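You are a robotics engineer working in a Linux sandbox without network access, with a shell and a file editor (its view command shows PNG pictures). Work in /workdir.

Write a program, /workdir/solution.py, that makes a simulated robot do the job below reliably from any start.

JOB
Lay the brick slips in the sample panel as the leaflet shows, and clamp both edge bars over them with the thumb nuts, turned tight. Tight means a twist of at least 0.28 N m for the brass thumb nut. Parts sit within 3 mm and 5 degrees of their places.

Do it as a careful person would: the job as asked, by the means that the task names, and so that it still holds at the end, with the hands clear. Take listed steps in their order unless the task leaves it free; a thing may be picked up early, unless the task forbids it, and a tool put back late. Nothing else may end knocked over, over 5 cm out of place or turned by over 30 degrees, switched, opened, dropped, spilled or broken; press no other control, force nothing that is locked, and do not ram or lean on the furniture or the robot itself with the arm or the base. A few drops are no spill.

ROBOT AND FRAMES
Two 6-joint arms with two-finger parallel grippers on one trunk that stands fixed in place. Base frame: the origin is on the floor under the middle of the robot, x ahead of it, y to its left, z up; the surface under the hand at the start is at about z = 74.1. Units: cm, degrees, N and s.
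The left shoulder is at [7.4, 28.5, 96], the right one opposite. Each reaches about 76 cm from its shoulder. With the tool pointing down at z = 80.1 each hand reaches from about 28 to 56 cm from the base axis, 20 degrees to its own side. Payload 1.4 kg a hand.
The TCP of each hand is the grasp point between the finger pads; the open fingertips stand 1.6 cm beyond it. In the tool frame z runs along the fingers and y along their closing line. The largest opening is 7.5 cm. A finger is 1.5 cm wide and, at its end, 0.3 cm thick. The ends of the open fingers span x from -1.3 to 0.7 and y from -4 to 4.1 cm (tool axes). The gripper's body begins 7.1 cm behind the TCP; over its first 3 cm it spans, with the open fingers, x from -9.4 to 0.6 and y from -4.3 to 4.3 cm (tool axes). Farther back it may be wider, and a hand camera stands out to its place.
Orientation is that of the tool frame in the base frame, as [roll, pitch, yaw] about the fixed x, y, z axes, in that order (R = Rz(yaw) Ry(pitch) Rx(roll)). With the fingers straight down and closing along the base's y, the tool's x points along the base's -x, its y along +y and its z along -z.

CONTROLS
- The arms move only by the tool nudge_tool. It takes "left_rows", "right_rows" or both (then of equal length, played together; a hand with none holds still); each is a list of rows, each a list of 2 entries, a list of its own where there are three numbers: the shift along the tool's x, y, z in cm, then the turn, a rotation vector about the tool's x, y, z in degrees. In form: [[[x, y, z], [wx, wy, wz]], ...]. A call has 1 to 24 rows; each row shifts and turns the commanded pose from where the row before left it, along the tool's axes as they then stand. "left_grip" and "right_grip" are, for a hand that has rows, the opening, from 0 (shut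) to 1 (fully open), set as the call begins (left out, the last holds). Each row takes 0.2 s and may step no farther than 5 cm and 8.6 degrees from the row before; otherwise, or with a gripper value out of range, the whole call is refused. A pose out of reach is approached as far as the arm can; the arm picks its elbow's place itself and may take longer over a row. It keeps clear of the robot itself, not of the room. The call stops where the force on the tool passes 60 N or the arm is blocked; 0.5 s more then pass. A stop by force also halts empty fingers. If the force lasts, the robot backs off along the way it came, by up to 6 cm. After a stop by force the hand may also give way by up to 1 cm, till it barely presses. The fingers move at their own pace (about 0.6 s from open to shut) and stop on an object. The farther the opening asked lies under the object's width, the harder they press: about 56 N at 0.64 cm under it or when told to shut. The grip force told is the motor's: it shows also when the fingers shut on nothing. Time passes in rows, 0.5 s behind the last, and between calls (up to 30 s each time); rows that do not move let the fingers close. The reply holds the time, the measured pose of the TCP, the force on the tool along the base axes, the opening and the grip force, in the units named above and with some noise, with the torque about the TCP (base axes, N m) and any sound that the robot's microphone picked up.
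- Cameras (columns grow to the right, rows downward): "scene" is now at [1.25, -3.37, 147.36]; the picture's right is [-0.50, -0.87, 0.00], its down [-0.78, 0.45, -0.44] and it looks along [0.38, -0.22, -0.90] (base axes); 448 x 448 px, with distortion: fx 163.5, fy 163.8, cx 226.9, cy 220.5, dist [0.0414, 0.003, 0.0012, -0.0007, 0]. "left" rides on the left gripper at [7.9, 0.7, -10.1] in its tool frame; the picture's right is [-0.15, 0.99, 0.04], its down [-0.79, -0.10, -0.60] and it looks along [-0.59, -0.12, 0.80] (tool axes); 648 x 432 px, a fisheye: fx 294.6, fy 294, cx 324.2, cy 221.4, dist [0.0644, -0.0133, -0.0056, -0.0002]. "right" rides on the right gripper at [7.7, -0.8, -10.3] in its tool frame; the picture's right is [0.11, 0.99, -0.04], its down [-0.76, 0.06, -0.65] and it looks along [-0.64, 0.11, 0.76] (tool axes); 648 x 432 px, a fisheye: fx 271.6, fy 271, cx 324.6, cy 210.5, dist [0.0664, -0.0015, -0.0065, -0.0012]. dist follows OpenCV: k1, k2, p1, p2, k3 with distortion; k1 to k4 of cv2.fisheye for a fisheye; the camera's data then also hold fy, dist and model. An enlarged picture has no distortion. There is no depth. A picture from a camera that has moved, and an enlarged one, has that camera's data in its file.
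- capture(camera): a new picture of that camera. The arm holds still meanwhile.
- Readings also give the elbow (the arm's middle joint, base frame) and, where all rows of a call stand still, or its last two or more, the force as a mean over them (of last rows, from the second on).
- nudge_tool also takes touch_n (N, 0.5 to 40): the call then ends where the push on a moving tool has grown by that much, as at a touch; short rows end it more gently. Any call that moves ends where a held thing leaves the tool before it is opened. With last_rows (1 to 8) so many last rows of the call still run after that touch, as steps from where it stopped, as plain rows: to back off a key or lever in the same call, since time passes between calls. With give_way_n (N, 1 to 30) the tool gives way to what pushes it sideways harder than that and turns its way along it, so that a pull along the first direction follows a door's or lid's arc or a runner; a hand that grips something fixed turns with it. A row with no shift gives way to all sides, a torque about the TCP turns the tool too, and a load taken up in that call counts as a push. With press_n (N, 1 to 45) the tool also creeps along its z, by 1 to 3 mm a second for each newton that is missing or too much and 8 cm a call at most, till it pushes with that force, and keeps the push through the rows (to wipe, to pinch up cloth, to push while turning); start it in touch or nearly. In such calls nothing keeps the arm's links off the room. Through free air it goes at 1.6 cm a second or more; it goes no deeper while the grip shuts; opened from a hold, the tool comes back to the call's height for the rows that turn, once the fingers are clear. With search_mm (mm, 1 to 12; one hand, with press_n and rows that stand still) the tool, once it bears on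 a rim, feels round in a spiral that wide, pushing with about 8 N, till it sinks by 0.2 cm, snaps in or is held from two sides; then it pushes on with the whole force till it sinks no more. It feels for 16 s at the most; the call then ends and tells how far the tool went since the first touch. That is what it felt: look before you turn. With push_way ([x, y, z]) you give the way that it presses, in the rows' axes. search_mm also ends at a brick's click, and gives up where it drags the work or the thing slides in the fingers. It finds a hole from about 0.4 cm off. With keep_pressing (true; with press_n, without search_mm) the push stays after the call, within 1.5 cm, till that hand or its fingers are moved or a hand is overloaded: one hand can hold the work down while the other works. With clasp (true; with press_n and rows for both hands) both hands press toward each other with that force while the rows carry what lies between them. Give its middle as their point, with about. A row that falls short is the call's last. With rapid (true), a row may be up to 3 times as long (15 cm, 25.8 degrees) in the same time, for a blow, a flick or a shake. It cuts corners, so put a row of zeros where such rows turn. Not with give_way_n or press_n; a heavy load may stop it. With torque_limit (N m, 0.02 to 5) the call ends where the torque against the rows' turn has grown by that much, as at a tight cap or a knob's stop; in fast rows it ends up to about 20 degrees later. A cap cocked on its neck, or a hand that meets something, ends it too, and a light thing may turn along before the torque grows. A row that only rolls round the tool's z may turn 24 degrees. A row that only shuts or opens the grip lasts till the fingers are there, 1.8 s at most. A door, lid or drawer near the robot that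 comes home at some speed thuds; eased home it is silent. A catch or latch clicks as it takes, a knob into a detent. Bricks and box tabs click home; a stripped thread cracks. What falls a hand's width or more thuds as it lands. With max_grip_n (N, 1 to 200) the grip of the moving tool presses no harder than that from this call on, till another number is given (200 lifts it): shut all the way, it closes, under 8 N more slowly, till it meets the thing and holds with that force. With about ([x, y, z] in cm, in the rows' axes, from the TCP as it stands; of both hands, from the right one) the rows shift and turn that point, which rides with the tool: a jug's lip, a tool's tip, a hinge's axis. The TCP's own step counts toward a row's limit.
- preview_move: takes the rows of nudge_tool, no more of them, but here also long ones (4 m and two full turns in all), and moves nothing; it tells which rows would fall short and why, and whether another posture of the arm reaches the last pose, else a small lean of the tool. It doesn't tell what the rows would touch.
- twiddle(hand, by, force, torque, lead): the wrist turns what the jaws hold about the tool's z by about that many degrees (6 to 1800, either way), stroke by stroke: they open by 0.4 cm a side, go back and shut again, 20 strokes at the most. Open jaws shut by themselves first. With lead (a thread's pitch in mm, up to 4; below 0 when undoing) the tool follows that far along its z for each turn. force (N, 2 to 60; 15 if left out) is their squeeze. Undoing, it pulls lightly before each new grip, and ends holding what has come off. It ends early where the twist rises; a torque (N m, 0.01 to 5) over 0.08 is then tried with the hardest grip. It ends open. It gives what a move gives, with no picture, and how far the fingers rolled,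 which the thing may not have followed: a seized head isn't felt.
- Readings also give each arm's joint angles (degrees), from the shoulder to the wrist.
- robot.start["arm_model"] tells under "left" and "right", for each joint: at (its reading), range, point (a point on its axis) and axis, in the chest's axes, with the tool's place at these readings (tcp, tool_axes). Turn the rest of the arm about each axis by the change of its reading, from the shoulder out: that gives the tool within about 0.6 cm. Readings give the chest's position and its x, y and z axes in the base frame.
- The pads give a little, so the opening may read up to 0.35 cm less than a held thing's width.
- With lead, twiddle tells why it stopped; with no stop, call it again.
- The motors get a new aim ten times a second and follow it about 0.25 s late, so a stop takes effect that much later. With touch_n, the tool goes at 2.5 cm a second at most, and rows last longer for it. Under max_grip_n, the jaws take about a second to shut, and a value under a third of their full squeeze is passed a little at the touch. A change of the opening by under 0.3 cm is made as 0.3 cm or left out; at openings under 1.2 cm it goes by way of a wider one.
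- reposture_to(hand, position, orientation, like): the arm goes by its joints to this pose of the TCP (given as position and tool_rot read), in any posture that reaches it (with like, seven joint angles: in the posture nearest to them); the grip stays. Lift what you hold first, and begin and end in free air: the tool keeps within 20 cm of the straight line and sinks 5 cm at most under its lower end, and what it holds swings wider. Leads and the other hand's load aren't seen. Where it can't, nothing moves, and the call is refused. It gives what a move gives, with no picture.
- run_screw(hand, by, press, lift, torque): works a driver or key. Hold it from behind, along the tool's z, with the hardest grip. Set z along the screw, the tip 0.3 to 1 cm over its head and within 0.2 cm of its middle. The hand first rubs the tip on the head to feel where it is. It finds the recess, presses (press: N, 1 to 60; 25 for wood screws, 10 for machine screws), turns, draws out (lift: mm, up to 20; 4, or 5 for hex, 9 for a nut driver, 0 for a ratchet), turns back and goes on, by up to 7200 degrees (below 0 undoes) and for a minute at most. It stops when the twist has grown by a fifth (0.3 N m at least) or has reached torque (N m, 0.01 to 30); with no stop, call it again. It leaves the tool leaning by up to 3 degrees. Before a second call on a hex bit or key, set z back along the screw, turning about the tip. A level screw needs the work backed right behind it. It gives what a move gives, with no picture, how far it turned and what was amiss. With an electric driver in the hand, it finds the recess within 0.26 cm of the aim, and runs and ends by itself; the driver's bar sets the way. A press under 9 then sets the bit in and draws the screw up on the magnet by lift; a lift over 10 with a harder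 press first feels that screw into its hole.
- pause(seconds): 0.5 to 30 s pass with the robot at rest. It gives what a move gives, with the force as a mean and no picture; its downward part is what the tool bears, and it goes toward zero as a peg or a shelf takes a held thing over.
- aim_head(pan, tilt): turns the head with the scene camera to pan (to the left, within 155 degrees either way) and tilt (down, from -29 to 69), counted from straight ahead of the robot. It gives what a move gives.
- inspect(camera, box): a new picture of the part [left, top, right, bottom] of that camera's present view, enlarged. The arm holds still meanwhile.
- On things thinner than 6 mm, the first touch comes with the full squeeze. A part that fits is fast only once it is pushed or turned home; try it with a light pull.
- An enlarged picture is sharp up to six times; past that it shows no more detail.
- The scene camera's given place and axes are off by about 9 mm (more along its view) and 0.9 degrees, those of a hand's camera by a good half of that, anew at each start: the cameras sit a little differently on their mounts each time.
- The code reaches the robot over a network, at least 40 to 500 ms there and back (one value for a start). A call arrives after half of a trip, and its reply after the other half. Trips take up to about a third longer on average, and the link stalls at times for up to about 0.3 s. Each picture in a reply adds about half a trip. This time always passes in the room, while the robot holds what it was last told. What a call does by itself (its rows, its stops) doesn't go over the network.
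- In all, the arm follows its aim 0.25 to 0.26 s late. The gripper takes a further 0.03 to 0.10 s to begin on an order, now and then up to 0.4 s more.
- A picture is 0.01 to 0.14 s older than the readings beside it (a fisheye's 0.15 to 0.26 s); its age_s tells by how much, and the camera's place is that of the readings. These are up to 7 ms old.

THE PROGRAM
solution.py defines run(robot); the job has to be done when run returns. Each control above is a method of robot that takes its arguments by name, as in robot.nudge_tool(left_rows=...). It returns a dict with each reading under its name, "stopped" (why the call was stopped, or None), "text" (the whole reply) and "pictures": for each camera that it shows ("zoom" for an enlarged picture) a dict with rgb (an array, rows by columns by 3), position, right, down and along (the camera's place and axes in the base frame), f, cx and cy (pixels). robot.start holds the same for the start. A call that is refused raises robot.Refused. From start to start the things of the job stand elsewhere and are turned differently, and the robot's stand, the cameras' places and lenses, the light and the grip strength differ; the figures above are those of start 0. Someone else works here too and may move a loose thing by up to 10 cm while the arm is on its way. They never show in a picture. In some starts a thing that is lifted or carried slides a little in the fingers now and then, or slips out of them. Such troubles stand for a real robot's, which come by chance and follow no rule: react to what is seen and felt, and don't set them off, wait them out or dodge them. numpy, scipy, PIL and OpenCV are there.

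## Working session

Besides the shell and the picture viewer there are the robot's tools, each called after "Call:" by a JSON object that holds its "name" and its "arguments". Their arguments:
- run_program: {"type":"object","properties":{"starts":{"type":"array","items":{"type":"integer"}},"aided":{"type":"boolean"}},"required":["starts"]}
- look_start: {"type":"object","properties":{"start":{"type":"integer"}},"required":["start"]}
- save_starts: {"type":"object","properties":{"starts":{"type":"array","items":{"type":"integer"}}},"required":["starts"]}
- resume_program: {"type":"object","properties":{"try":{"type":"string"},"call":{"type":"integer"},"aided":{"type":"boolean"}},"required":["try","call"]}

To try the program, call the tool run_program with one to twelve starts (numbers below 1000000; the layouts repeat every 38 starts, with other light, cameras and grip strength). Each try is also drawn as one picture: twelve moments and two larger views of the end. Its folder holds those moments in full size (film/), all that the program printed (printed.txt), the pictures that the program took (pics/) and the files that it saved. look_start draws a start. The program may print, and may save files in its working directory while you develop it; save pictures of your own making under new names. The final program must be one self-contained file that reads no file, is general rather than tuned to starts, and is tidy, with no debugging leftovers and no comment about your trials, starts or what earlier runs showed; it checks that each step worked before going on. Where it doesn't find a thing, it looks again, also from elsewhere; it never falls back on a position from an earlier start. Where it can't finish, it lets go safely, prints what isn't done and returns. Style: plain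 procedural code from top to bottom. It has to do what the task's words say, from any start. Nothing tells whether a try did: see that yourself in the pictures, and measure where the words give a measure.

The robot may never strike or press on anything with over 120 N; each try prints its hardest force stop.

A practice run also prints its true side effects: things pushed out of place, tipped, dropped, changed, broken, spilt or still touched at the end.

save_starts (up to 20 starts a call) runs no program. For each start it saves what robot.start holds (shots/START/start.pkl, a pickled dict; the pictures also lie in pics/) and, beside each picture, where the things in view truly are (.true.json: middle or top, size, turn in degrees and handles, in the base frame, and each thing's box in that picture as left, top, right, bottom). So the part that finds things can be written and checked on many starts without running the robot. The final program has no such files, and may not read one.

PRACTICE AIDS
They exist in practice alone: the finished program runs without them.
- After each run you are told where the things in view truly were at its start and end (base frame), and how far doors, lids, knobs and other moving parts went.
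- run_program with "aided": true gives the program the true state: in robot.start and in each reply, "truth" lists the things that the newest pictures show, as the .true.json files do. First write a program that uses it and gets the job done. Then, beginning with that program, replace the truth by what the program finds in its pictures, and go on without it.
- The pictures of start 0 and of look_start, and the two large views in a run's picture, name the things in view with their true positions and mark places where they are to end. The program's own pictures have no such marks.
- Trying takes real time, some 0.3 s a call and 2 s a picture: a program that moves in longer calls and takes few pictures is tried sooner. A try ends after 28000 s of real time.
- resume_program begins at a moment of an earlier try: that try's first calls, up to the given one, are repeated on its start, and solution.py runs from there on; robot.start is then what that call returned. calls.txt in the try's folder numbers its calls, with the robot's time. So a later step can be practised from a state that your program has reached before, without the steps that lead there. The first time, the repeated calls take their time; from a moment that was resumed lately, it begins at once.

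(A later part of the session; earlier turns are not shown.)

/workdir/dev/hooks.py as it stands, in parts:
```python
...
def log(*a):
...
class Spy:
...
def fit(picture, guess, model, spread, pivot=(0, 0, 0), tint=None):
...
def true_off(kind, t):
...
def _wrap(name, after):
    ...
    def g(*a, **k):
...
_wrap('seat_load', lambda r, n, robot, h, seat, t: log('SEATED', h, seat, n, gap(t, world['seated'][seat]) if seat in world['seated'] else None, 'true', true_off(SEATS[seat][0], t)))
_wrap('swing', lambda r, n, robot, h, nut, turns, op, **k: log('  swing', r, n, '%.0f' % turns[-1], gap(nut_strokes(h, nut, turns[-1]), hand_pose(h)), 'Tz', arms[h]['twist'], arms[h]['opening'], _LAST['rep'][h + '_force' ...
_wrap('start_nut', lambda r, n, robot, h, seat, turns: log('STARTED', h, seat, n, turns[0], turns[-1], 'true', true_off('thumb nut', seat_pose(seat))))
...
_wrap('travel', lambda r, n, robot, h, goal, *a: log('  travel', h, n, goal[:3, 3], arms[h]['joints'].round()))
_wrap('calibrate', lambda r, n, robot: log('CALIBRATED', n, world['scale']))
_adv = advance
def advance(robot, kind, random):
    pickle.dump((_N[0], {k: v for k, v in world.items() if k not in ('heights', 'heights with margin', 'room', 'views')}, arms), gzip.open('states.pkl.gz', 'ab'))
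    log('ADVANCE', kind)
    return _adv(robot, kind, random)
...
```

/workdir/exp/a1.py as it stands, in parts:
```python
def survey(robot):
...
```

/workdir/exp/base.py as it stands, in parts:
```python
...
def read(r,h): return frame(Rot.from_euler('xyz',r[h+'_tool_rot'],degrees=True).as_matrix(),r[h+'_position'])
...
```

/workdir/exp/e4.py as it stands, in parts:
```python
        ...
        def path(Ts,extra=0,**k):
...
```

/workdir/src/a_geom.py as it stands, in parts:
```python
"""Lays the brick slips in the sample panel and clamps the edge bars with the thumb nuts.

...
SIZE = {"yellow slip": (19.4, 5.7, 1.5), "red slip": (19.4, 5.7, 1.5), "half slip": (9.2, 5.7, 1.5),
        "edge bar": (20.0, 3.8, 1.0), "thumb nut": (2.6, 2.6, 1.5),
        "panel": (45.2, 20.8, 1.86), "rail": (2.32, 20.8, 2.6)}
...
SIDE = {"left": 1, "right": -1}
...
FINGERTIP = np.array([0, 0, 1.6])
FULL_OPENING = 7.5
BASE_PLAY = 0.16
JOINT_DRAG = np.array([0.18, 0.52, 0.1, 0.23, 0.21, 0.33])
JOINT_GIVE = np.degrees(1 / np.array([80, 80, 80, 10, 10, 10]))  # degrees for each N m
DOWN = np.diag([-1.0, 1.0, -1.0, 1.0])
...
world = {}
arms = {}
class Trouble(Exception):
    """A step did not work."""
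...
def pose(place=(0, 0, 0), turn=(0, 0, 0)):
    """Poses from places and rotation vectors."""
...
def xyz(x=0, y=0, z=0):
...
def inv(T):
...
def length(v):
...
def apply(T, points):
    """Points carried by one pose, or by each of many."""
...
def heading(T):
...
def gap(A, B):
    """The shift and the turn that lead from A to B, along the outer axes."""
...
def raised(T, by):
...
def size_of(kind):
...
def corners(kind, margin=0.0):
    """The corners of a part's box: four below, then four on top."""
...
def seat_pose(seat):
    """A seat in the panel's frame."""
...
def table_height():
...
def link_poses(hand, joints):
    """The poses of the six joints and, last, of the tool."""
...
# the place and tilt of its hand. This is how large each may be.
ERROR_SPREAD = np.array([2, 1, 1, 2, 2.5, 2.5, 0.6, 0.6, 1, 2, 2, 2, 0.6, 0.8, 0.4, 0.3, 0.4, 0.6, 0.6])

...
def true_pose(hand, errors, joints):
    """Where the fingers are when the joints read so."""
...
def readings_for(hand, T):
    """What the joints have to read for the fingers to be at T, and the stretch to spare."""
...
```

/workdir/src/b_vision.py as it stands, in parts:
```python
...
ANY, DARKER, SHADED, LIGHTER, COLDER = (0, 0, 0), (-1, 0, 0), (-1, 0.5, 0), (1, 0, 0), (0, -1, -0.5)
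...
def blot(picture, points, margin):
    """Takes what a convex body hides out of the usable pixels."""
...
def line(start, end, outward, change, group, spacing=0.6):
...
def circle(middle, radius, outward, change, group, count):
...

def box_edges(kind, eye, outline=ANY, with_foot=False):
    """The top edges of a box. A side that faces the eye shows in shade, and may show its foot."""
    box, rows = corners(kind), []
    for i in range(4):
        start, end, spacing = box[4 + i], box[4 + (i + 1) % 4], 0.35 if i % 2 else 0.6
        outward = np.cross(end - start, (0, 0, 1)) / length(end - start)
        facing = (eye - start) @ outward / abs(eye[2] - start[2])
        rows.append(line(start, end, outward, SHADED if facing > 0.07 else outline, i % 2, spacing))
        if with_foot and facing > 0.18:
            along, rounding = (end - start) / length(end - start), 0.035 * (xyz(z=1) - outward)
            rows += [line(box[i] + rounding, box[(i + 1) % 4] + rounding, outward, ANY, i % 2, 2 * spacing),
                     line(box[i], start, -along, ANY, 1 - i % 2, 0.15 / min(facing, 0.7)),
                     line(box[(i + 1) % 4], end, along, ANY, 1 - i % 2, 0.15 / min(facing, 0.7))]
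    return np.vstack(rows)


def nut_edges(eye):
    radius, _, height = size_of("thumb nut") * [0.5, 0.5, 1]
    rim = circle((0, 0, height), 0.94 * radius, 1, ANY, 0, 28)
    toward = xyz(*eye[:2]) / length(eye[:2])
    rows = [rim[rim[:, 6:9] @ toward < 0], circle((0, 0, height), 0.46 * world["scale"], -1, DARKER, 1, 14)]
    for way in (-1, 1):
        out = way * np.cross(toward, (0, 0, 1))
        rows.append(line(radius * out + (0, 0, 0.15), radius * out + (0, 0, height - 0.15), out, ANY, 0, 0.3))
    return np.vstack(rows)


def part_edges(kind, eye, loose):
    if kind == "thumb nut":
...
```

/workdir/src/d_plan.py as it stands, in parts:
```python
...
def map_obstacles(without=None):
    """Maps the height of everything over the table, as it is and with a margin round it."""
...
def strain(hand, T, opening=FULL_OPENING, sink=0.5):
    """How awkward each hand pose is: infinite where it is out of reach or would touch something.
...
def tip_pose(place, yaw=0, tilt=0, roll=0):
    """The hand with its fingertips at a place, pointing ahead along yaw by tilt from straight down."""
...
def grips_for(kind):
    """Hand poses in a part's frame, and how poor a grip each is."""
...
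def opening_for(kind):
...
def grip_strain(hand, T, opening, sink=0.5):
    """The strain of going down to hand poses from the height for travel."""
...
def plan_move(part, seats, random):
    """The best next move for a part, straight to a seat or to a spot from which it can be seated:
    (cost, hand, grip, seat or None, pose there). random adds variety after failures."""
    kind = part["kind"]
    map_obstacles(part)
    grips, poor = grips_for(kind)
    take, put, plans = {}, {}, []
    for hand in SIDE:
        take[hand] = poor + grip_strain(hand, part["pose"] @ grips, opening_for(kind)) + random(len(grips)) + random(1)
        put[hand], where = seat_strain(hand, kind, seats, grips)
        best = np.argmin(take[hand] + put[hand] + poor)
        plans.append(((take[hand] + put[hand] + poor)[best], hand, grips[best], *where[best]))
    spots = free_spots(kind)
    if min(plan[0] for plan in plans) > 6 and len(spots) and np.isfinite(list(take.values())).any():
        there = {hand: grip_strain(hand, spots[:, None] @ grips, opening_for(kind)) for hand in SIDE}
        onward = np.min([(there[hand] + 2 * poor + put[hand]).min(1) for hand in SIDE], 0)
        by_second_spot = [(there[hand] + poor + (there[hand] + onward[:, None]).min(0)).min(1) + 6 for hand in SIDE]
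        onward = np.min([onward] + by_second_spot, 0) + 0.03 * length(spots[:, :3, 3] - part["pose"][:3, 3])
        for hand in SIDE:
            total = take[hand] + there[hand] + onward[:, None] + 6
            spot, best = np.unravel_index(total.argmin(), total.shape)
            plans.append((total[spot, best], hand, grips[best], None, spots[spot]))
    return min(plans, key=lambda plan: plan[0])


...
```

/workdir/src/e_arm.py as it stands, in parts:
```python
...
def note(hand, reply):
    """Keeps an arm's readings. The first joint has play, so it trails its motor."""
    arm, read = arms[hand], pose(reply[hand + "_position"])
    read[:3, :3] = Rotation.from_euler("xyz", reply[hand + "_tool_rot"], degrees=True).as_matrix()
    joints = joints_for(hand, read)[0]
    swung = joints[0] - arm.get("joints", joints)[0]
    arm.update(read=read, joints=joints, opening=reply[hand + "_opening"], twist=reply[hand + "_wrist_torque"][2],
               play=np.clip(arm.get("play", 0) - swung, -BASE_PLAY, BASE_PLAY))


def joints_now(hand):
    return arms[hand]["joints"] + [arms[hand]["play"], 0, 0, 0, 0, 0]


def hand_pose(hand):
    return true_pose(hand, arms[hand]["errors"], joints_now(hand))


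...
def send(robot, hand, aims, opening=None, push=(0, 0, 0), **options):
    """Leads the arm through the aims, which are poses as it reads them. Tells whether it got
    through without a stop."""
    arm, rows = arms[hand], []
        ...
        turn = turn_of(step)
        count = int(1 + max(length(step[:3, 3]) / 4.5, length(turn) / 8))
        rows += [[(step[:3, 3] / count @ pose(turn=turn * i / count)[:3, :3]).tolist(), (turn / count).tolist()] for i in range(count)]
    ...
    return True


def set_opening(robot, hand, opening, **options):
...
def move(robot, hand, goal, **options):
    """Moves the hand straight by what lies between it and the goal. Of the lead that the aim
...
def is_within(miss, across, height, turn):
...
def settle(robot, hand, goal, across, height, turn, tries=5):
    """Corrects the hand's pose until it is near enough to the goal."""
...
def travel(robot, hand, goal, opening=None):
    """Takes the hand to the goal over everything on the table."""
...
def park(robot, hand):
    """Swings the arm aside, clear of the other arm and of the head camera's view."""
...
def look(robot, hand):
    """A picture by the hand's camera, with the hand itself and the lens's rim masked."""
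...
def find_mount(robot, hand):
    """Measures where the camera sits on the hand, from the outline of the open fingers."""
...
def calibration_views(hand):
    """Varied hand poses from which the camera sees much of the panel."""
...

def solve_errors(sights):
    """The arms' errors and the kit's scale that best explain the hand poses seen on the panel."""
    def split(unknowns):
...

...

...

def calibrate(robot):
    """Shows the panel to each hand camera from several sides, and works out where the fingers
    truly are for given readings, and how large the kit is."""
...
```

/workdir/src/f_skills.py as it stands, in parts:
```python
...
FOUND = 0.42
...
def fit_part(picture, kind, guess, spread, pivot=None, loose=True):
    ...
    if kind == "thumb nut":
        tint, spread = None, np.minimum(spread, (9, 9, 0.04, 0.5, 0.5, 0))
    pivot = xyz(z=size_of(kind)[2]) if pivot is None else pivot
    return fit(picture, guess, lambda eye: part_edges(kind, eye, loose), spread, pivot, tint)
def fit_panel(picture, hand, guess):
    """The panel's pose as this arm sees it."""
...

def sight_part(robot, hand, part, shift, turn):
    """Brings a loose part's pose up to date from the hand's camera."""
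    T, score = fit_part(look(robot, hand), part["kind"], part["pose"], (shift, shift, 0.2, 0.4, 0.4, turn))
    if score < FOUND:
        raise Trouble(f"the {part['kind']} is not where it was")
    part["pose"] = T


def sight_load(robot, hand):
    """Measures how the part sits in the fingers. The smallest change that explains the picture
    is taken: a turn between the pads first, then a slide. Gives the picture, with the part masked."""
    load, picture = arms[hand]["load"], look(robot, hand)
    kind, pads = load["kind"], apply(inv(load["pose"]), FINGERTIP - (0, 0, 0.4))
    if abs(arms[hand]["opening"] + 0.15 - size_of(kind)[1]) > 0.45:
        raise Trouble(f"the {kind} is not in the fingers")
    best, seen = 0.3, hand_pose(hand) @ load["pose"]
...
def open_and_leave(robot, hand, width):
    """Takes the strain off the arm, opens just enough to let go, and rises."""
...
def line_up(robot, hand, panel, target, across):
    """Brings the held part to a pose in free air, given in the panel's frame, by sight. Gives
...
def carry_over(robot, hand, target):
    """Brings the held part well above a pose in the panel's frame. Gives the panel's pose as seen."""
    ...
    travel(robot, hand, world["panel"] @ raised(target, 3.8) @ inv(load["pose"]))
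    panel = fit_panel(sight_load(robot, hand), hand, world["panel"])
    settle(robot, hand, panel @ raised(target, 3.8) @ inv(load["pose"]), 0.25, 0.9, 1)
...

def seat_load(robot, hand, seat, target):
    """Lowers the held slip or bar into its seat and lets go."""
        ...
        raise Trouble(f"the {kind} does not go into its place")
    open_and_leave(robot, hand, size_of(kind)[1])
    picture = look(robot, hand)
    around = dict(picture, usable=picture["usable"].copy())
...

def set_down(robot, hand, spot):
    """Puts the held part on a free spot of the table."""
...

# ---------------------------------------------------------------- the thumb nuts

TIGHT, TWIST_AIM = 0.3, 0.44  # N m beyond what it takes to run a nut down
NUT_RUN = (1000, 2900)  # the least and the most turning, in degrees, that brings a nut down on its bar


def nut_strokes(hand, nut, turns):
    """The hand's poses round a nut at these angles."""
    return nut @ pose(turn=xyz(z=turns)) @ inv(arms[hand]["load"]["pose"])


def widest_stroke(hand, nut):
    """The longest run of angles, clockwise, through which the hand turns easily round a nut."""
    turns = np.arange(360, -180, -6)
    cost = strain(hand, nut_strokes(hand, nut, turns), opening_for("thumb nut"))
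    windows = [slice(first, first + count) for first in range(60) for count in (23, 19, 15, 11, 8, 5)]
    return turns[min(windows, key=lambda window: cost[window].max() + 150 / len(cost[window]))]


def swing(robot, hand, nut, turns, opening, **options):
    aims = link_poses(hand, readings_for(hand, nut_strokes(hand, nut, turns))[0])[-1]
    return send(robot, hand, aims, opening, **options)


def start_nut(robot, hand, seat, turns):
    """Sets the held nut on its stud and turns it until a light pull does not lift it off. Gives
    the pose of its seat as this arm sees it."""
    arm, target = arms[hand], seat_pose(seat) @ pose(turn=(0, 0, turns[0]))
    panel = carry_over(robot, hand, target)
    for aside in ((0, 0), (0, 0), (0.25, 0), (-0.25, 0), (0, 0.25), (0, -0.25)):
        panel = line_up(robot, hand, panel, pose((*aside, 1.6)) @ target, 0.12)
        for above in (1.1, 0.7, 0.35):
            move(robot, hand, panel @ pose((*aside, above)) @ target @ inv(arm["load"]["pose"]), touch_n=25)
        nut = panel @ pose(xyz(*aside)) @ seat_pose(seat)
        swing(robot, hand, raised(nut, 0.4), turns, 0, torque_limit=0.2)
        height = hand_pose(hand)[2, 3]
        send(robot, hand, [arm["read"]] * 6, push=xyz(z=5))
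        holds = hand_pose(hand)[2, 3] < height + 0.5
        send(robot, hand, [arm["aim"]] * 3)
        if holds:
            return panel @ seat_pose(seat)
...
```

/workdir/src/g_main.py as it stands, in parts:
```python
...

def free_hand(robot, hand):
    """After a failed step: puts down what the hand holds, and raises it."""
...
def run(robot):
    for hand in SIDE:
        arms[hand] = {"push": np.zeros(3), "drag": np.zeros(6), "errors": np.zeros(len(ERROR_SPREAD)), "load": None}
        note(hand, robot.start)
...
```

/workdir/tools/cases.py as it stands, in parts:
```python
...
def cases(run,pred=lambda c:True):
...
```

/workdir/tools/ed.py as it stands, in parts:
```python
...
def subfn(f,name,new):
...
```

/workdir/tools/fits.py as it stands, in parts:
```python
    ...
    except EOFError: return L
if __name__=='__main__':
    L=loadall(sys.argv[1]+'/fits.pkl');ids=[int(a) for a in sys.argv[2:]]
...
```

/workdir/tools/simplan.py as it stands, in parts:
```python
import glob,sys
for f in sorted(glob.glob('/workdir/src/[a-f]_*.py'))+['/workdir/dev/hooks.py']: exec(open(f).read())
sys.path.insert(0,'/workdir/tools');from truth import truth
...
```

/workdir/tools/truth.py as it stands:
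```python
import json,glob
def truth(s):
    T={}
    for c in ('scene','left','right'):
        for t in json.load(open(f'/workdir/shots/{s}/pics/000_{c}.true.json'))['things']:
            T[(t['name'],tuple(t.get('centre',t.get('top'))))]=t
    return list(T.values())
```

View /tmp/a.png

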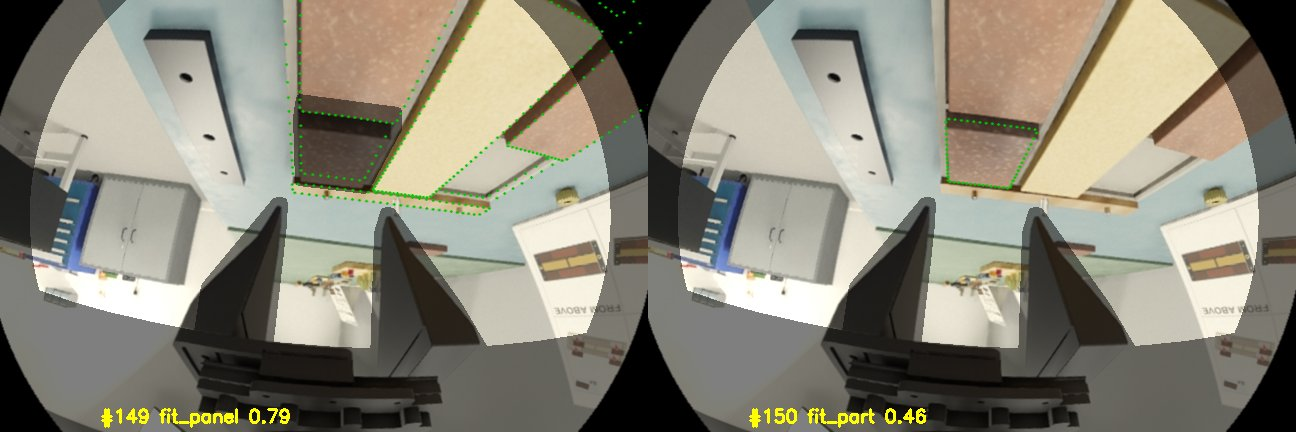

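```bash
cd /workdir && cat > /tmp/c3.py <<'E'
exec(open('/workdir/tools/cases.py').read())
import re
for run in sorted(os.listdir('runs')):
    if not os.path.exists('runs/%s/cases.pkl'%run) or run<'02': continue
    txt=open('runs/%s/out.txt'%run).read()
    tr={int(a):b for a,b in re.findall(r'fit#(\d+) fit_part[^\n]*\n[^\n]*SEATED[^\n]*true ([^\n]*)',txt)}
    out=[]
    for c in cases(run,lambda c:c['i'] in tr):
        kind=c['kind'];x,y,_=corners(kind)[2];pic=c['pic']
        T,s0=fit_part(pic,kind,c['guess'],(0.1,0.1,0.02,0.1,0.1,.6),loose=False)
        mis=np.abs(apply(inv(c['guess'])@T,corners(kind))-corners(kind))[:,:2].max()
        S=[]
        for way in (-1,1):
            for h in (pose((way*.35,0,.28),(0,-way*np.degrees(.27/x),0)),pose((0,way*.35,.28),(way*np.degrees(.27/y),0,0))):
                S.append(fit_part(pic,kind,c['guess']@h,(0.1,0.1,0.02,0.1,0.1,.6),loose=False)[1])
        t=np.array(tr[c['i']].strip('[]').split(),float) if tr[c['i']]!='None' else np.zeros(4)
        out.append('%s%s %.2f/%.2f/%.2f m%.2f'%('*BAD*' if t[3]>0 or t[2]>.3 else '',kind[0],s0,max(S[::2]),max(S[1::2]),mis))
    if out: print(run,'; '.join(out))
E
python3 /tmp/c3.py
```

```text
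025_start0 y 0.81/0.84/0.63 m0.08; y 0.80/0.82/0.66 m0.03; r 0.71/0.59/0.51 m0.12; r 0.63/0.64/0.52 m0.04; *BAD*h 0.55/0.74/0.38 m0.18; h 0.51/0.51/0.69 m0.09; h 0.72/0.63/0.69 m0.08; *BAD*h 0.38/0.65/0.36 m0.51; e 0.67/0.64/0.66 m0.11; e 0.68/0.70/0.60 m0.09
025_start3 y 0.78/0.74/0.61 m0.09; y 0.79/0.67/0.68 m0.13; r 0.57/0.59/0.51 m0.16; r 0.69/0.72/0.52 m0.12; h 0.59/0.57/0.71 m0.10; h 0.63/0.39/0.59 m0.11; h 0.69/0.61/0.48 m0.10; h 0.43/0.47/0.51 m0.10; e 0.70/0.67/0.60 m0.09
033_start2 y 0.80/0.80/0.59 m0.07; y 0.77/0.60/0.50 m0.08; r 0.75/0.67/0.58 m0.11; r 0.81/0.64/0.56 m0.11; h 0.59/0.50/0.49 m0.04; h 0.70/0.52/0.63 m0.11; h 0.73/0.49/0.52 m0.09; h 0.53/0.63/0.42 m0.04; e 0.59/0.61/0.70 m0.04; e 0.67/0.67/0.66 m0.07
033_start3 y 0.80/0.75/0.61 m0.05; y 0.72/0.58/0.66 m0.08; r 0.51/0.59/0.48 m0.12; r 0.57/0.67/0.54 m0.08; h 0.64/0.67/0.66 m0.07; h 0.66/0.51/0.60 m0.10; h 0.79/0.47/0.58 m0.17; h 0.69/0.48/0.63 m0.11; e 0.68/0.75/0.64 m0.08; e 0.59/0.65/0.59 m0.09
033_start7 y 0.78/0.72/0.61 m0.05; y 0.76/0.73/0.68 m0.06; r 0.68/0.69/0.47 m0.07; r 0.76/0.67/0.46 m0.08; h 0.76/0.56/0.57 m0.09; h 0.66/0.55/0.44 m0.12; h 0.74/0.68/0.64 m0.18; h 0.71/0.65/0.76 m0.12; e 0.63/0.66/0.65 m0.08; e 0.65/0.67/0.62 m0.16
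033_start8 y 0.84/0.77/0.67 m0.06; y 0.81/0.77/0.63 m0.07; r 0.77/0.78/0.48 m0.06; r 0.84/0.72/0.60 m0.10; h 0.64/0.53/0.61 m0.09; h 0.54/0.49/0.46 m0.12; *BAD*h 0.45/0.73/0.27 m0.19; h 0.75/0.49/0.48 m0.09; e 0.60/0.58/0.66 m0.01; e 0.56/0.57/0.66 m0.08
```

```bash
cd /workdir && cat > /tmp/c4.py <<'E'
exec(open('/workdir/tools/cases.py').read())
import re
def jobs():
  for run in ['025_start0','033_start2','033_start3','033_start8']:
    txt=open('runs/%s/out.txt'%run).read()
    C={c['i']:c for c in cases(run,lambda c:c['up']=='sight_load' and c['kind']!='thumb nut')}
    for blk in txt.split('SEATED')[:-1]:
        blk=blk[blk.rindex('PICKED')-400:]
        m=re.search(r'lined \d+ \[([^\]]*)\] true \[([^\]]*)\]',blk)
        if not m: continue
        est,tru=[np.array(g.split(),float) for g in m.groups()]
        ids=[int(i) for i in re.findall(r'fit#(\d+) fit_part',blk[:m.start()]) if int(i) in C]
        first={}
        for i in ids: first.setdefault(C[i]['key'],C[i])
        yield run,list(first.values()),tru[:3]-est[:3]
J=list(jobs())
if __name__=='__main__':
  for run,cs,err in J:
    o=''
    sgn=-np.sign(cs[-1]['guess'][1,0])
    for c in cs[:3]:
        world['scale']=c['scale']
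        T,s=fit_part(c['pic'],c['kind'],c['T'],(.25,.05,.2,.3,2,.3),c['pivot']);d=apply(inv(c['T'])@T,(0,0,.7))-(0,0,.7)
        o+=' | %.2f>%.2f %5.2f %5.2f'%(c['s'],s,d[0],d[2])
    print(run[-1],c['kind'][0],'err %5.2f %5.2f'%(sgn*err[0],err[2]-.1),o)
E
python3 /tmp/c4.py
```

```text
0 y err -0.08 -0.04  | 0.80>0.80  0.00  0.00 | 0.63>0.65  0.00 -0.06 | 0.71>0.73  0.00 -0.03
0 y err  0.10 -0.01  | 0.76>0.72 -0.00  0.00 | 0.71>0.70 -0.00 -0.00 | 0.74>0.72 -0.00 -0.04
0 r err  0.01 -0.03  | 0.78>0.80  0.01 -0.00 | 0.76>0.74  0.01 -0.03 | 0.78>0.78  0.01  0.01
0 r err -0.12  0.03  | 0.82>0.79 -0.01 -0.01 | 0.84>0.76 -0.01 -0.01 | 0.68>0.51 -0.06 -0.20
0 h err  0.37  0.27  | 0.69>0.61  0.00 -0.01 | 0.65>0.75  0.30  0.18 | 0.69>0.63 -0.01 -0.02
0 h err -0.06  0.04  | 0.77>0.78  0.01  0.01 | 0.81>0.78  0.02  0.02 | 0.75>0.75  0.03  0.03
0 h err  0.10  0.05  | 0.82>0.79 -0.01 -0.00 | 0.83>0.76 -0.01  0.01 | 0.68>0.71 -0.03  0.06
0 h err -0.32  0.26  | 0.71>0.74 -0.27  0.17 | 0.69>0.71 -0.30  0.18 | 0.63>0.75 -0.31  0.19
0 e err  0.06 -0.11  | 0.73>0.73 -0.00  0.01 | 0.71>0.72  0.12 -0.11 | 0.66>0.66  0.03 -0.04
0 e err  0.17 -0.18  | 0.69>0.68 -0.00  0.01 | 0.70>0.70  0.02 -0.05 | 0.63>0.61  0.09 -0.09
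2 y err  0.06 -0.11  | 0.68>0.72 -0.01 -0.05 | 0.73>0.76 -0.00 -0.08 | 0.74>0.76  0.00 -0.07
2 y err  0.05 -0.04  | 0.61>0.62 -0.02 -0.01 | 0.59>0.59 -0.01 -0.00 | 0.48>0.48  0.00 -0.00
2 r err -0.09  0.09  | 0.74>0.77  0.01 -0.04 | 0.82>0.54 -0.01 -0.01 | 0.62>0.50 -0.11  0.01
2 r err -0.15  0.04  | 0.73>0.75 -0.00  0.00 | 0.80>0.81  0.00 -0.03 | 0.78>0.81 -0.01  0.00
2 h err -0.07  0.00  | 0.78>0.78  0.01 -0.00 | 0.73>0.75  0.01 -0.01 | 0.71>0.72  0.01 -0.00
2 h err -0.11  0.16  | 0.78>0.78  0.02 -0.02 | 0.50>0.71 -0.07 -0.22 | 0.65>0.64  0.05 -0.06
2 h err -0.12  0.06  | 0.71>0.71 -0.01  0.01 | 0.69>0.70 -0.01  0.00 | 0.68>0.71 -0.05  0.03
2 h err -0.18  0.08  | 0.72>0.72 -0.01  0.01 | 0.71>0.70 -0.03  0.02 | 0.75>0.75 -0.03  0.02
2 e err -0.06 -0.16  | 0.65>0.65  0.00 -0.01 | 0.70>0.71 -0.01 -0.05 | 0.71>0.71  0.00 -0.03
2 e err -0.02 -0.13  | 0.65>0.65 -0.00 -0.00 | 0.58>0.61 -0.04 -0.09 | 0.58>0.57 -0.01 -0.04
3 y err -0.00 -0.07  | 0.77>0.77  0.00 -0.01 | 0.68>0.65 -0.21 -0.09 | 0.70>0.74 -0.02 -0.09
3 y err  0.03 -0.03  | 0.57>0.58  0.01 -0.02 | 0.60>0.61  0.00 -0.02 | 0.51>0.51 -0.00 -0.01
3 r err  0.00  0.12  | 0.78>0.81 -0.01 -0.03 | 0.69>0.69 -0.00 -0.03 | 0.71>0.72  0.00 -0.01
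3 r err -0.03  0.17  | 0.62>0.63  0.00  0.00 | 0.65>0.70 -0.03  0.04 | 0.58>0.65 -0.05  0.09
3 h err -0.09  0.27  | 0.79>0.79  0.00  0.01 | 0.67>0.74  0.03  0.07 | 0.54>0.70  0.07  0.13
3 h err -0.03  0.14  | 0.76>0.78  0.01 -0.00 | 0.71>0.73 -0.02  0.03 | 0.67>0.70 -0.01  0.02
3 h err  0.19  0.13  | 0.74>0.74  0.00  0.01 | 0.65>0.67  0.02  0.04 | 0.63>0.65  0.05  0.05
3 h err  0.10  0.06  | 0.81>0.81 -0.00 -0.00 | 0.62>0.74  0.04  0.05 | 0.72>0.71  0.01  0.01
3 e err -0.14 -0.12  | 0.53>0.53  0.01  0.02 | 0.60>0.64 -0.04 -0.04 | 0.55>0.58 -0.03 -0.02
3 e err -0.10 -0.16  | 0.60>0.60 -0.01  0.03 | 0.52>0.59  0.07 -0.02 | 0.58>0.60  0.01  0.02
8 y err -0.03 -0.04  | 0.73>0.74 -0.00  0.00 | 0.70>0.74  0.02 -0.04 | 0.71>0.71  0.00 -0.02
8 y err -0.00  0.01  | 0.71>0.72  0.02 -0.02 | 0.76>0.76  0.01 -0.03 | 0.74>0.73  0.02 -0.04
8 r err  0.02  0.01  | 0.77>0.76 -0.01 -0.03 | 0.73>0.76 -0.01 -0.04 | 0.58>0.57  0.05  0.04
8 r err -0.08  0.06  | 0.81>0.81  0.00 -0.00 | 0.64>0.65 -0.00  0.00 | 0.69>0.71 -0.01 -0.00
8 h err -0.14  0.22  | 0.68>0.69  0.01 -0.00 | 0.79>0.81 -0.01  0.03 | 0.68>0.70 -0.01  0.02
8 h err -0.26  0.10  | 0.73>0.73  0.01 -0.00 | 0.74>0.73 -0.01  0.01 | 0.75>0.75 -0.03  0.03
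8 h err  0.30  0.09  | 0.43>0.49 -0.21 -0.06 | 0.70>0.74 -0.09  0.00 | 0.62>0.68 -0.11 -0.00
8 h err -0.23  0.09  | 0.70>0.71  0.01  0.00 | 0.75>0.75  0.01 -0.00 | 0.76>0.78 -0.02  0.02
8 e err -0.12 -0.15  | 0.72>0.72 -0.00 -0.00 | 0.61>0.63 -0.01 -0.00 | 0.67>0.69  0.01 -0.03
8 e err -0.04 -0.21  | 0.69>0.69  0.00  0.02 | 0.63>0.63 -0.01 -0.01 | 0.65>0.66  0.00 -0.03
```

```bash
cd /workdir && cat > /tmp/c5.py <<'E'
__name__='x';exec(open('/tmp/c4.py').read())
from truth import truth
_c=corners
for inset,drop in ((0,0),(.02,0),(.04,0),(.02,.02),(.035,.035),(.05,.05)):
    def box_corners(kind):
        b=_c(kind,-inset);b[4:,2]-=drop;b[:4]=_c(kind)[:4];return b
    src=open('src/b_vision.py').read();i=src.index('def box_edges');exec(src[i:src.index('def nut_edges')].replace('corners(kind)','box_corners(kind)'))
    R={}
    for run,cs,err in J:
        yaw=[t['yaw'] for t in truth(int(run[9:])) if t['name']=='sample panel'][0]
        e=pose(turn=(0,0,yaw))[:3,:3]@(err-[0,0,{'0':.1,'2':.13,'3':.09,'8':.06}[run[-1]]]);e=cs[-1]['T'][:3,:3].T@e
        D=[]
        for c in cs[:2]:
            world['scale']=c['scale']
            T,s=fit_part(c['pic'],c['kind'],c['T'],(.25,.05,.2,.3,2,.3),c['pivot']);D.append(np.r_[apply(inv(c['T'])@T,(0,0,.7))-(0,0,.7),s])
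        d=max(D,key=lambda d:d[3]);sg=np.sign(apply(inv(c['T']),c['pic']['camera'][:3,3])[0])
        R.setdefault(c['kind'][0],[]).append([(e[0]-d[0])*sg,e[2]-d[2],d[3]])
    print(inset,drop,*['| %s x %.2f±%.2f z %.2f±%.2f s %.2f'%(k,*np.c_[np.mean(v,0),np.std(v,0)].ravel()[:5]) for k,v in R.items()])
E
python3 /tmp/c5.py; sed -i 's/\.35,0,\.28/.42,0,.37/;s/\.35,\.28/.42,.37/;s/\.27\//.37\//g' /tmp/c3.py; python3 /tmp/c3.py
```

```text
0 0 | y x 0.04±0.04 z -0.01±0.05 s 0.72 | r x 0.06±0.05 z 0.08±0.06 s 0.78 | h x 0.11±0.13 z 0.11±0.07 s 0.76 | e x -0.06±0.14 z -0.13±0.04 s 0.68
0.02 0 | y x 0.01±0.04 z -0.08±0.06 s 0.72 | r x 0.03±0.06 z 0.01±0.07 s 0.78 | h x 0.09±0.15 z 0.09±0.09 s 0.71 | e x -0.07±0.12 z -0.20±0.03 s 0.68
0.04 0 | y x -0.03±0.05 z -0.14±0.07 s 0.71 | r x -0.01±0.06 z -0.05±0.07 s 0.77 | h x 0.07±0.16 z 0.08±0.11 s 0.65 | e x -0.10±0.11 z -0.27±0.04 s 0.68
0.02 0.02 | y x 0.00±0.04 z -0.10±0.05 s 0.72 | r x 0.03±0.06 z -0.01±0.06 s 0.78 | h x 0.09±0.14 z 0.07±0.09 s 0.73 | e x -0.07±0.12 z -0.22±0.03 s 0.68
0.035 0.035 | y x -0.02±0.05 z -0.16±0.06 s 0.71 | r x 0.00±0.06 z -0.07±0.07 s 0.76 | h x 0.05±0.14 z 0.04±0.09 s 0.70 | e x -0.10±0.12 z -0.28±0.03 s 0.67
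0.05 0.05 | y x -0.05±0.05 z -0.22±0.07 s 0.70 | r x -0.03±0.06 z -0.14±0.07 s 0.76 | h x 0.03±0.14 z 0.00±0.09 s 0.67 | e x -0.12±0.13 z -0.34±0.04 s 0.66
025_start0 y 0.81/0.82/0.60 m0.08; y 0.80/0.76/0.60 m0.03; r 0.71/0.59/0.50 m0.12; r 0.63/0.63/0.51 m0.04; *BAD*h 0.55/0.72/0.28 m0.18; h 0.51/0.50/0.59 m0.09; h 0.72/0.48/0.62 m0.08; *BAD*h 0.38/0.72/0.25 m0.51; e 0.67/0.61/0.64 m0.11; e 0.68/0.65/0.55 m0.09
025_start3 y 0.78/0.75/0.58 m0.09; y 0.79/0.70/0.64 m0.13; r 0.57/0.58/0.48 m0.16; r 0.69/0.73/0.48 m0.12; h 0.59/0.59/0.67 m0.10; h 0.63/0.58/0.48 m0.11; h 0.69/0.45/0.46 m0.10; h 0.43/0.48/0.46 m0.10; e 0.70/0.59/0.56 m0.09
033_start2 y 0.80/0.75/0.55 m0.07; y 0.77/0.54/0.38 m0.08; r 0.75/0.69/0.55 m0.11; r 0.81/0.71/0.51 m0.11; h 0.59/0.48/0.38 m0.04; h 0.70/0.52/0.46 m0.11; h 0.73/0.50/0.40 m0.09; h 0.53/0.53/0.38 m0.04; e 0.59/0.58/0.67 m0.04; e 0.67/0.65/0.58 m0.07
033_start3 y 0.80/0.70/0.57 m0.05; y 0.72/0.52/0.59 m0.08; r 0.51/0.64/0.45 m0.12; r 0.57/0.71/0.49 m0.08; h 0.64/0.58/0.62 m0.07; h 0.66/0.52/0.50 m0.10; h 0.79/0.49/0.45 m0.17; h 0.69/0.48/0.51 m0.11; e 0.68/0.69/0.58 m0.08; e 0.59/0.62/0.54 m0.09
033_start7 y 0.78/0.64/0.57 m0.05; y 0.76/0.69/0.59 m0.06; r 0.68/0.72/0.48 m0.07; r 0.76/0.60/0.43 m0.08; h 0.76/0.61/0.53 m0.09; h 0.66/0.49/0.31 m0.12; h 0.74/0.65/0.59 m0.18; h 0.71/0.59/0.68 m0.12; e 0.63/0.63/0.60 m0.08; e 0.65/0.64/0.59 m0.16
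033_start8 y 0.84/0.76/0.63 m0.06; y 0.81/0.78/0.54 m0.07; r 0.77/0.76/0.41 m0.06; r 0.84/0.72/0.54 m0.10; h 0.64/0.51/0.47 m0.09; h 0.54/0.58/0.32 m0.12; *BAD*h 0.45/0.75/0.31 m0.19; h 0.75/0.50/0.38 m0.09; e 0.60/0.55/0.64 m0.01; e 0.56/0.55/0.62 m0.08
```

```bash
cd /workdir && cat > /tmp/e.py <<'E'
import sys;sys.path.insert(0,'/workdir/tools');from ed import *
subfn(B,'nut_edges','''
def nut_edges(eye):
    """The outline of a nut's knurled head, and its hole."""
    radius, _, height = size_of("thumb nut") * [0.5, 0.5, 1]
    toward = xyz(*eye[:2]) / length(eye[:2])
    top, foot = circle((0, 0, height), 0.93 * radius, 1, ANY, 0, 28), circle((0, 0, 0.4 * height), 0.95 * radius, 1, ANY, 0, 20)
    rows = [top[top[:, 6:9] @ toward < 0], foot[foot[:, 6:9] @ toward > 0], circle((0, 0, height), 0.3 * radius, -1, DARKER, 1, 14)]
    for way in (-1, 1):
        out = way * np.cross(toward, (0, 0, 1))
        rows.append(line(0.97 * radius * out + (0, 0, 0.4 * height), 0.97 * radius * out + (0, 0, 0.9 * height), out, ANY, 0, 0.3))
    return np.vstack(rows)
''')
sub(A,"BASE_PLAY = 0.16\n","BASE_PLAY = 0.16\nPAD_GIVE = 0.04\n")
sub(A,"[2, 1, 1, 2, 2.5, 2.5, 0.6,","[2, 1.3, 1.3, 2.5, 2.5, 2.5, 0.6,")
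sub(E,'''play=np.clip(arm.get("play", 0) - swung, -BASE_PLAY, BASE_PLAY))''','''trail=np.clip(arm.get("trail", 0) - swung / arm["play"], -1, 1))''')
sub(E,'''def joints_now(hand):
    return arms[hand]["joints"] + [arms[hand]["play"], 0, 0, 0, 0, 0]


def hand_pose(hand):
    return true_pose(hand, arms[hand]["errors"], joints_now(hand))
''','''def hand_pose(hand, then=None):
    """Where the fingers are now, or were at earlier readings."""
    arm = arms[hand]
    readings = then or arm
    return true_pose(hand, arm["errors"], readings["joints"] + [readings["trail"] * arm["play"], 0, 0, 0, 0, 0])
''')
s=open(E).read();s=s[:s.index('def solve_errors')]+'''def show_panel(robot, hand):
    """Shows the panel to a hand's camera from several sides, and keeps the pictures and readings."""
    arm, best, sights = arms[hand], 0, []
    map_obstacles()
    for view in calibration_views(hand):
        travel(robot, hand, view, FULL_OPENING)
        if best < 0.72:
            score, mount = find_mount(robot, hand)
            if score > best:
                best, arm["mount"] = score, mount
        sights.append({"joints": arm["joints"], "trail": arm["trail"], "picture": look(robot, hand)})
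    park(robot, hand)
    arm["sights"] = sights


def solve_errors(hand):
    """Works out from the pictures of the panel where the fingers truly are for given readings."""
    arm = arms[hand]

    def misses(unknowns):
        arm.update(errors=unknowns[1:] * ERROR_SPREAD, play=BASE_PLAY * 2 ** unknowns[0])
        rows = [gap(hand_pose(hand, sight), T) / np.repeat([0.08, 0.15], 3) for sight, T in seen]
        return np.concatenate(rows + [unknowns])

    solution = np.zeros(1 + len(ERROR_SPREAD))
    for shift, turn in ((1.2, 2.5), (0.5, 1.0), (0.2, 0.4)):
        seen = []
        for sight in arm["sights"]:
            T, picture = hand_pose(hand, sight), sight["picture"]
            picture["camera"] = T @ arm["mount"]
            panel, score = fit(picture, world["panel"], panel_edges, [shift] * 3 + [turn] * 3, apply(inv(world["panel"]), T[:3, 3]))
            if score > 0.35:
                seen.append((sight, world["panel"] @ inv(panel) @ T))
        if len(seen) < 2:
            raise Trouble(f"the {hand} hand's camera does not find the panel")
        solution = least_squares(misses, solution, loss="soft_l1", f_scale=3, max_nfev=15).x
        misses(solution)
'''
open(E,'w').write(s)

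sub(F,'''        tint, spread = None, np.minimum(spread, (9, 9, 0.04, 0.5, 0.5, 0))
''','''        tint, spread = None, np.minimum(spread, (9, 9, 9, 0.5, 0.5, 0))
''')
subfn(F,'sight_part','''
def sight_part(robot, hand, part, shift, turn):
    """Brings a loose part's pose up to date from the hand's camera."""
    picture, tilt = look(robot, hand), 0.4 + min(3, 5 * abs(part["pose"][2, 3] - table_height())) * part.get("perched", 0)
    spread = np.array([shift, shift, 0.15 + 0.2 * shift, tilt, tilt, turn])
    fits = []
    for widening in (1, 1.6, 2.5, 0.5):
        fits.append(fit_part(picture, part["kind"], part["pose"], widening * spread))
        T, score = max(fits, key=lambda found: found[1])
        if score > 0.6:
            break
    if score < FOUND:
        raise Trouble(f"the {part['kind']} is not where it was")
    part["pose"] = T
''')
subfn(F,'sight_load','''
def check_grip(hand, kind):
    if abs(arms[hand]["opening"] + 0.12 - size_of(kind)[1]) > 0.45:
        raise Trouble(f"the {kind} is not in the fingers")


def sight_load(robot, hand, high_up=False):
    """Measures how the part sits in the fingers. The smallest change that explains the picture
    is taken, the more so close to the panel: a turn between the pads first, then a slide. Gives
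    the picture, with the part masked."""
    load, picture = arms[hand]["load"], look(robot, hand)
    kind, pads = load["kind"], apply(inv(load["pose"]), FINGERTIP - (0, 0, 0.4))
    check_grip(hand, kind)
    changes = [((0.006, 0.003, 0.003, 0.05, 2, 0.05), 0), ((0.25, 0.05, 0.18, 0.4, 3, 0.3), 0.005 if high_up else 0.06),
               ((1.2, 0.1, 0.5, 1.5, 8, 0.5), 0.08)]
    if kind == "thumb nut":
        changes[1:] = [((0.25, 0.05, 0.05, 0.4, 3, 0), 0.05)]
    best, seen = 0.25, hand_pose(hand) @ load["pose"]
    for spread, margin in changes:
        T, score = fit_part(picture, kind, hand_pose(hand) @ load["pose"], spread, pads)
        if score > best + margin:
            best, seen = score, T
        if best > max(load["score"] - 0.12, 0.52) and (margin or not high_up):
            break
    if best < 0.3 and kind != "thumb nut":
        raise Trouble(f"the {kind} sits badly in the fingers")
    load.update(pose=inv(hand_pose(hand)) @ seen, score=max(load["score"], best))
    blot(picture, apply(seen, corners(kind)), 4)
    return picture
''')
subfn(F,'pick_up','''
def grasp(robot, hand, part, grip):
    """Goes down to a loose part by sight and shuts the fingers on it."""
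    kind = part["kind"]
    travel(robot, hand, raised(part["pose"] @ grip, 6), opening_for(kind))
    sight_part(robot, hand, part, 0.8, 3)
    move(robot, hand, raised(part["pose"] @ grip, 2.2))
    sight_part(robot, hand, part, 0.25, 1)
    goal = part["pose"] @ grip
    settle(robot, hand, raised(goal, 2.2), 0.25, 1.2, 1.5)
    move(robot, hand, goal, touch_n=25)
    for across in (0.6, 0.2 if kind == "thumb nut" else 0.35):
        too_low = max(gap(hand_pose(hand), goal)[2], 0)
        settle(robot, hand, raised(goal, -too_low - 0.15), across, 0.32, 2, 5)
    if not is_within(gap(hand_pose(hand), raised(goal, -0.3)), 0.6, 0.65, 3):
        raise Trouble(f"the fingers do not get round the {kind}")
    set_opening(robot, hand, 0)
    check_grip(hand, kind)


def pick_up(robot, hand, part, grip):
    grasp(robot, hand, part, grip)
    held = inv(hand_pose(hand)) @ part["pose"]
    held[1, 3] = 0
    if part["kind"] == "thumb nut":
        held = held @ pose(turn=(0, 0, heading(inv(held) @ DOWN)))
    arms[hand]["load"] = {"kind": part["kind"], "pose": held, "score": 0}
    world["parts"] = [other for other in world["parts"] if other is not part]
    move(robot, hand, raised(hand_pose(hand), 4))
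    sight_load(robot, hand, high_up=True)
''')
sub(F,'''    panel = fit_panel(sight_load(robot, hand), hand, world["panel"])''','''    panel = fit_panel(sight_load(robot, hand, high_up=True), hand, world["panel"])''')
s=open(F).read()
i=s.index('    open_and_leave(robot, hand, size_of(kind)[1])\n');j=s.index('def set_down')
s=s[:i]+'''    grip = inv(load["pose"])
    open_and_leave(robot, hand, size_of(kind)[1])
    for doubt in (0.05, 0.15, 0.2):
        panel, T, perched = sight_seated(robot, hand, kind, panel, target, doubt)
        if not perched:
            world["seated"][seat] = T
            return
        set_opening(robot, hand, 0)
        depth = size_of(kind)[2] - apply(grip, FINGERTIP)[2]
        draw(robot, hand, panel @ T @ raised(grip, depth), gap(panel @ T, panel @ target)[:3] * [1.2, 1.2, 0])
    raise Trouble(f"the {kind} rests on the rim of its pocket")


'''+s[j:]
s=s.replace('def seat_load(','''def sight_seated(robot, hand, kind, panel, target, doubt):
    """Looks at a part just let go. Gives the panel's pose, the part's pose on it, and whether
    resting on the pocket's rim explains the picture better, by doubt, than lying flat."""
    picture = look(robot, hand)
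    around = dict(picture, usable=picture["usable"].copy())
    blot(around, apply(panel @ target, corners(kind, 0.3)), 2)
    panel = fit_panel(around, hand, panel)
    stances = [(np.eye(4), 0)]
    for out in [(1, 0, 0), (-1, 0, 0), (0, 1, 0), (0, -1, 0)] * (kind != "edge bar"):
        slope = np.degrees(0.74 / abs(size_of(kind) @ out))
        stances.append((pose(0.42 * np.array(out) + (0, 0, 0.37), slope * np.cross(out, (0, 0, 1))), doubt + 0.06 * abs(out[1])))
    fits = [fit_part(picture, kind, panel @ target @ stance, (0.1, 0.1, 0.02, 0.1, 0.1, 0.6), loose=False) for stance, _ in stances]
    best = np.argmax([score - handicap for (_, score), (_, handicap) in zip(fits, stances)])
    if fits[best][1] < 0.3:
        raise Trouble(f"the {kind} is not seen in its place")
    return panel, inv(panel) @ fits[best][0], best > 0


def seat_load(''')
open(F,'w').write(s)
subfn(F,'slide','''
def draw(robot, hand, touch, shift):
    """Presses the shut fingers down at a pose, draws them along and rises. Gives how far they went."""
    arm = arms[hand]
    move(robot, hand, raised(touch, 1.2))
    move(robot, hand, raised(touch, -0.2), touch_n=25)
    shares = np.linspace(0, 1, int(4 + length(shift) / 0.7))
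    if send(robot, hand, [arm["aim"]] * 4, push=xyz(z=-7)):
        send(robot, hand, [pose(share * shift) @ arm["aim"] for share in shares], push=xyz(z=-7) + 4 * shift / length(shift))
    send(robot, hand, [arm["aim"]] * 4)
    gone = apply(hand_pose(hand) - touch, FINGERTIP) * [1, 1, 0]
    move(robot, hand, raised(hand_pose(hand), 5.5))
    return gone


def slide(robot, hand, part, press, shift):
    """Draws a part over the table under the shut fingers."""
    travel(robot, hand, raised(part["pose"] @ press, 5), 0)
    sight_part(robot, hand, part, 0.8, 3)
    before = part["pose"]
    part["pose"] = pose(draw(robot, hand, before @ press, shift)) @ before
    sight_part(robot, hand, part, 1.0, 8)
    if length(gap(before, part["pose"])[:2]) < 0.3 * length(shift):
        raise Trouble(f"the {part['kind']} does not slide")
''')
s=open(F).read();s=s[:s.index('# ---------------------------------------------------------------- the thumb nuts')]+'''# ---------------------------------------------------------------- the thumb nuts

# The twist that counts as tight and the twist aimed at, in N m beyond that of a nut running free.
TIGHT, TWIST_AIM = 0.3, 0.4
# The least and the most turning that brings a nut down on its bar.
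NUT_RUN = (1100, 2900)


def round_nut(hand, nut, turns):
    """The hand's poses round a nut at these angles."""
    return nut @ pose(turn=xyz(z=turns)) @ inv(arms[hand]["load"]["pose"])


def widest_stroke(hand, nut):
    """The longest run of angles, clockwise, through which the hand turns easily round a nut."""
    turns = np.arange(360, -180, -6)
    cost = strain(hand, round_nut(hand, raised(nut, 0.4), turns), opening_for("thumb nut"))
    windows = [slice(first, first + count) for first in range(60) for count in (25, 21, 17, 13, 9, 5)]
    return turns[min(windows, key=lambda window: cost[window].max() + 150 / len(cost[window]))]


def swing(robot, hand, nut, turns, opening, **options):
    aims = link_poses(hand, readings_for(hand, round_nut(hand, nut, turns))[0])[-1]
    return send(robot, hand, aims, opening, **options)


def start_nut(robot, hand, seat, turns):
    """Sets the held nut on its stud and turns it until a light pull does not lift it off. Gives
    the pose of its seat as this arm sees it."""
    arm, target = arms[hand], seat_pose(seat) @ pose(turn=(0, 0, turns[0]))
    panel = carry_over(robot, hand, target)
    for aside in ((0, 0), (0, 0), (0.25, 0), (-0.25, 0), (0, 0.25), (0, -0.25)):
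        panel = line_up(robot, hand, panel, pose((*aside, 1.6)) @ target, 0.12)
        for above in (1.1, 0.7, 0.35):
            move(robot, hand, panel @ pose((*aside, above)) @ target @ inv(arm["load"]["pose"]), touch_n=25)
        nut = panel @ pose(xyz(*aside)) @ seat_pose(seat)
        swing(robot, hand, raised(nut, 0.4), turns[1:], 0, torque_limit=0.4)
        height = hand_pose(hand)[2, 3]
        send(robot, hand, [arm["read"]] * 6, push=xyz(z=5))
        holds = hand_pose(hand)[2, 3] < height + 0.5
        send(robot, hand, [arm["aim"]] * 3)
        if holds:
            return panel @ seat_pose(seat)
        swing(robot, hand, raised(nut, 2.2), np.r_[[turns[-1]] * 3, turns[::-1]], 0)
    raise Trouble("the thumb nut does not take the thread")


def fresh_grip(robot, hand, nut, turns):
    """Opens round a nut, turns back to the start of the stroke, shuts again and takes up the play."""
    now = turns[length(gap(hand_pose(hand), round_nut(hand, nut, turns))[:, 3:]).argmin()]
    back = np.linspace(now, turns[0], int(2 + (turns[0] - now) / 17))
    swing(robot, hand, nut, np.r_[now, now, back], opening_for("thumb nut"), rapid=True)
    settle(robot, hand, round_nut(hand, nut, turns[0]), 0.4, 0.45, 3, 3)
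    swing(robot, hand, nut, turns[0] - np.r_[0, 0, 0, 0, 3], 0)
    check_grip(hand, "thumb nut")


def tighten(robot, hand, nut, turns, running):
    """Turns a nut on in small steps until the twist is reached or the pads slip. Tells whether it is tight."""
    fresh_grip(robot, hand, nut, turns)
    twists = [0, 0]
    for turn in np.arange(turns[0] - 5, max(turns[-1], turns[0] - 50), -2.5):
        swing(robot, hand, nut, [turn], 0)
        twists.append(arms[hand]["twist"] - running)
        steady = np.convolve(twists, np.ones(3) / 3, "valid")
        runs_free, slips = len(steady) > 2 and steady[-1] < 0.1, steady[-1] < steady.max() - 0.07
        if steady[-1] > TWIST_AIM or runs_free or slips:
            break
    return steady.max() > TIGHT


def screw_on(robot, hand, seat):
    """Runs the held nut down its stud, stroke by stroke, and turns it tight."""
    arm = arms[hand]
    turns = widest_stroke(hand, world["panel"] @ seat_pose(seat))
    nut = start_nut(robot, hand, seat, turns)
    arm["load"]["pose"] = inv(tip_pose((-0.25, 0, 0.65)))
    world["seated"][seat] = seat_pose(seat)
    world["slack"].add(seat)
    running = []
    try:
        for turned in range(np.ptp(turns), NUT_RUN[1], np.ptp(turns)):
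            fresh_grip(robot, hand, nut, turns)
            if turned < NUT_RUN[0]:
                free = swing(robot, hand, nut, turns[2::2], 0, torque_limit=0.35, rapid=True)
            else:
                free = swing(robot, hand, nut, turns[1:], 0, torque_limit=0.22)
            if free and arm["twist"] < np.median(running + [arm["twist"]]) + 0.12:
                running.append(arm["twist"])
            elif tighten(robot, hand, nut, turns, np.median(running or [0.1])):
                world["slack"].remove(seat)
                return
        raise Trouble("the thumb nut does not come tight")
    finally:
        open_and_leave(robot, hand, opening_for("thumb nut"))
'''
open(F,'w').write(s)
sub(E,"length(turn) / 8))","length(turn) / (24 if options.get(\"rapid\") else 8)))")
sub(G,'''def free_hand(''','''def gauge(robot, random):
    """Measures the kit's scale by shutting the fingers on the slip that is easiest to reach."""
    choices = [(np.inf,)]
    for part in world["parts"]:
        if part["kind"].endswith("slip"):
            map_obstacles(part)
            grips, poor = grips_for(part["kind"])
            for hand in SIDE:
                cost = poor + grip_strain(hand, part["pose"] @ grips, opening_for(part["kind"])) + random(len(grips))
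                choices.append((cost.min() + random(1)[0] + (part["kind"] == "half slip"), hand, part, grips[cost.argmin()]))
    cost, *choice = min(choices, key=lambda choice: choice[0])
    if cost == np.inf:
        raise Trouble("no slip can be reached")
    hand, part, grip = choice
    map_obstacles(part)
    grasp(robot, hand, part, grip)
    width = arms[hand]["opening"] + PAD_GIVE
    open_and_leave(robot, hand, width + 1)
    park(robot, hand)
    return width / SIZE[part["kind"]][1]


def free_hand(''')
sub(G,'''"load": None}''','''"play": BASE_PLAY, "load": None}''')
sub(G,'''    calibrate(robot)
''','''    for hand in SIDE:
        show_panel(robot, hand)
        solve_errors(hand)
    world["scale"] = gauge(robot, np.zeros)
    survey(robot)
    for hand in SIDE:
        solve_errors(hand)
''')
H='/workdir/dev/hooks.py'
sub(H,"_wrap('calibrate', lambda r, n, robot: log('CALIBRATED', n, world['scale']))","_wrap('solve_errors', lambda r, n, h: log('CALIBRATED', h, '%.3f' % world['scale'], 'play %.2f' % arms[h]['play'], arms[h]['errors'].round(1)))\n_wrap('sight_seated', lambda r, n, robot, h, kind, p, t, d: r[2] and log('PERCHED', gap(t, r[1]), 'true', true_off(kind, t)))")
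sub(H,"nut_strokes","round_nut")
sub(H,"if k not in ('heights', 'heights with margin', 'room', 'views')}, arms)","if k not in ('heights', 'heights with margin', 'room', 'views')}, {h: {k: v for k, v in a.items() if k != 'sights'} for h, a in arms.items()})")
E
python3 /tmp/e.py && grep -n "held = held\|same_looks" src/*.py
```

```text
src/d_plan.py:151:def same_looks(kind):
src/d_plan.py:169:    choices = [(seat, seat_pose(seat) @ turn) for seat in seats for turn in same_looks(kind)]
src/f_skills.py:101:        held = held @ pose(turn=(0, 0, heading(inv(held) @ DOWN)))
```

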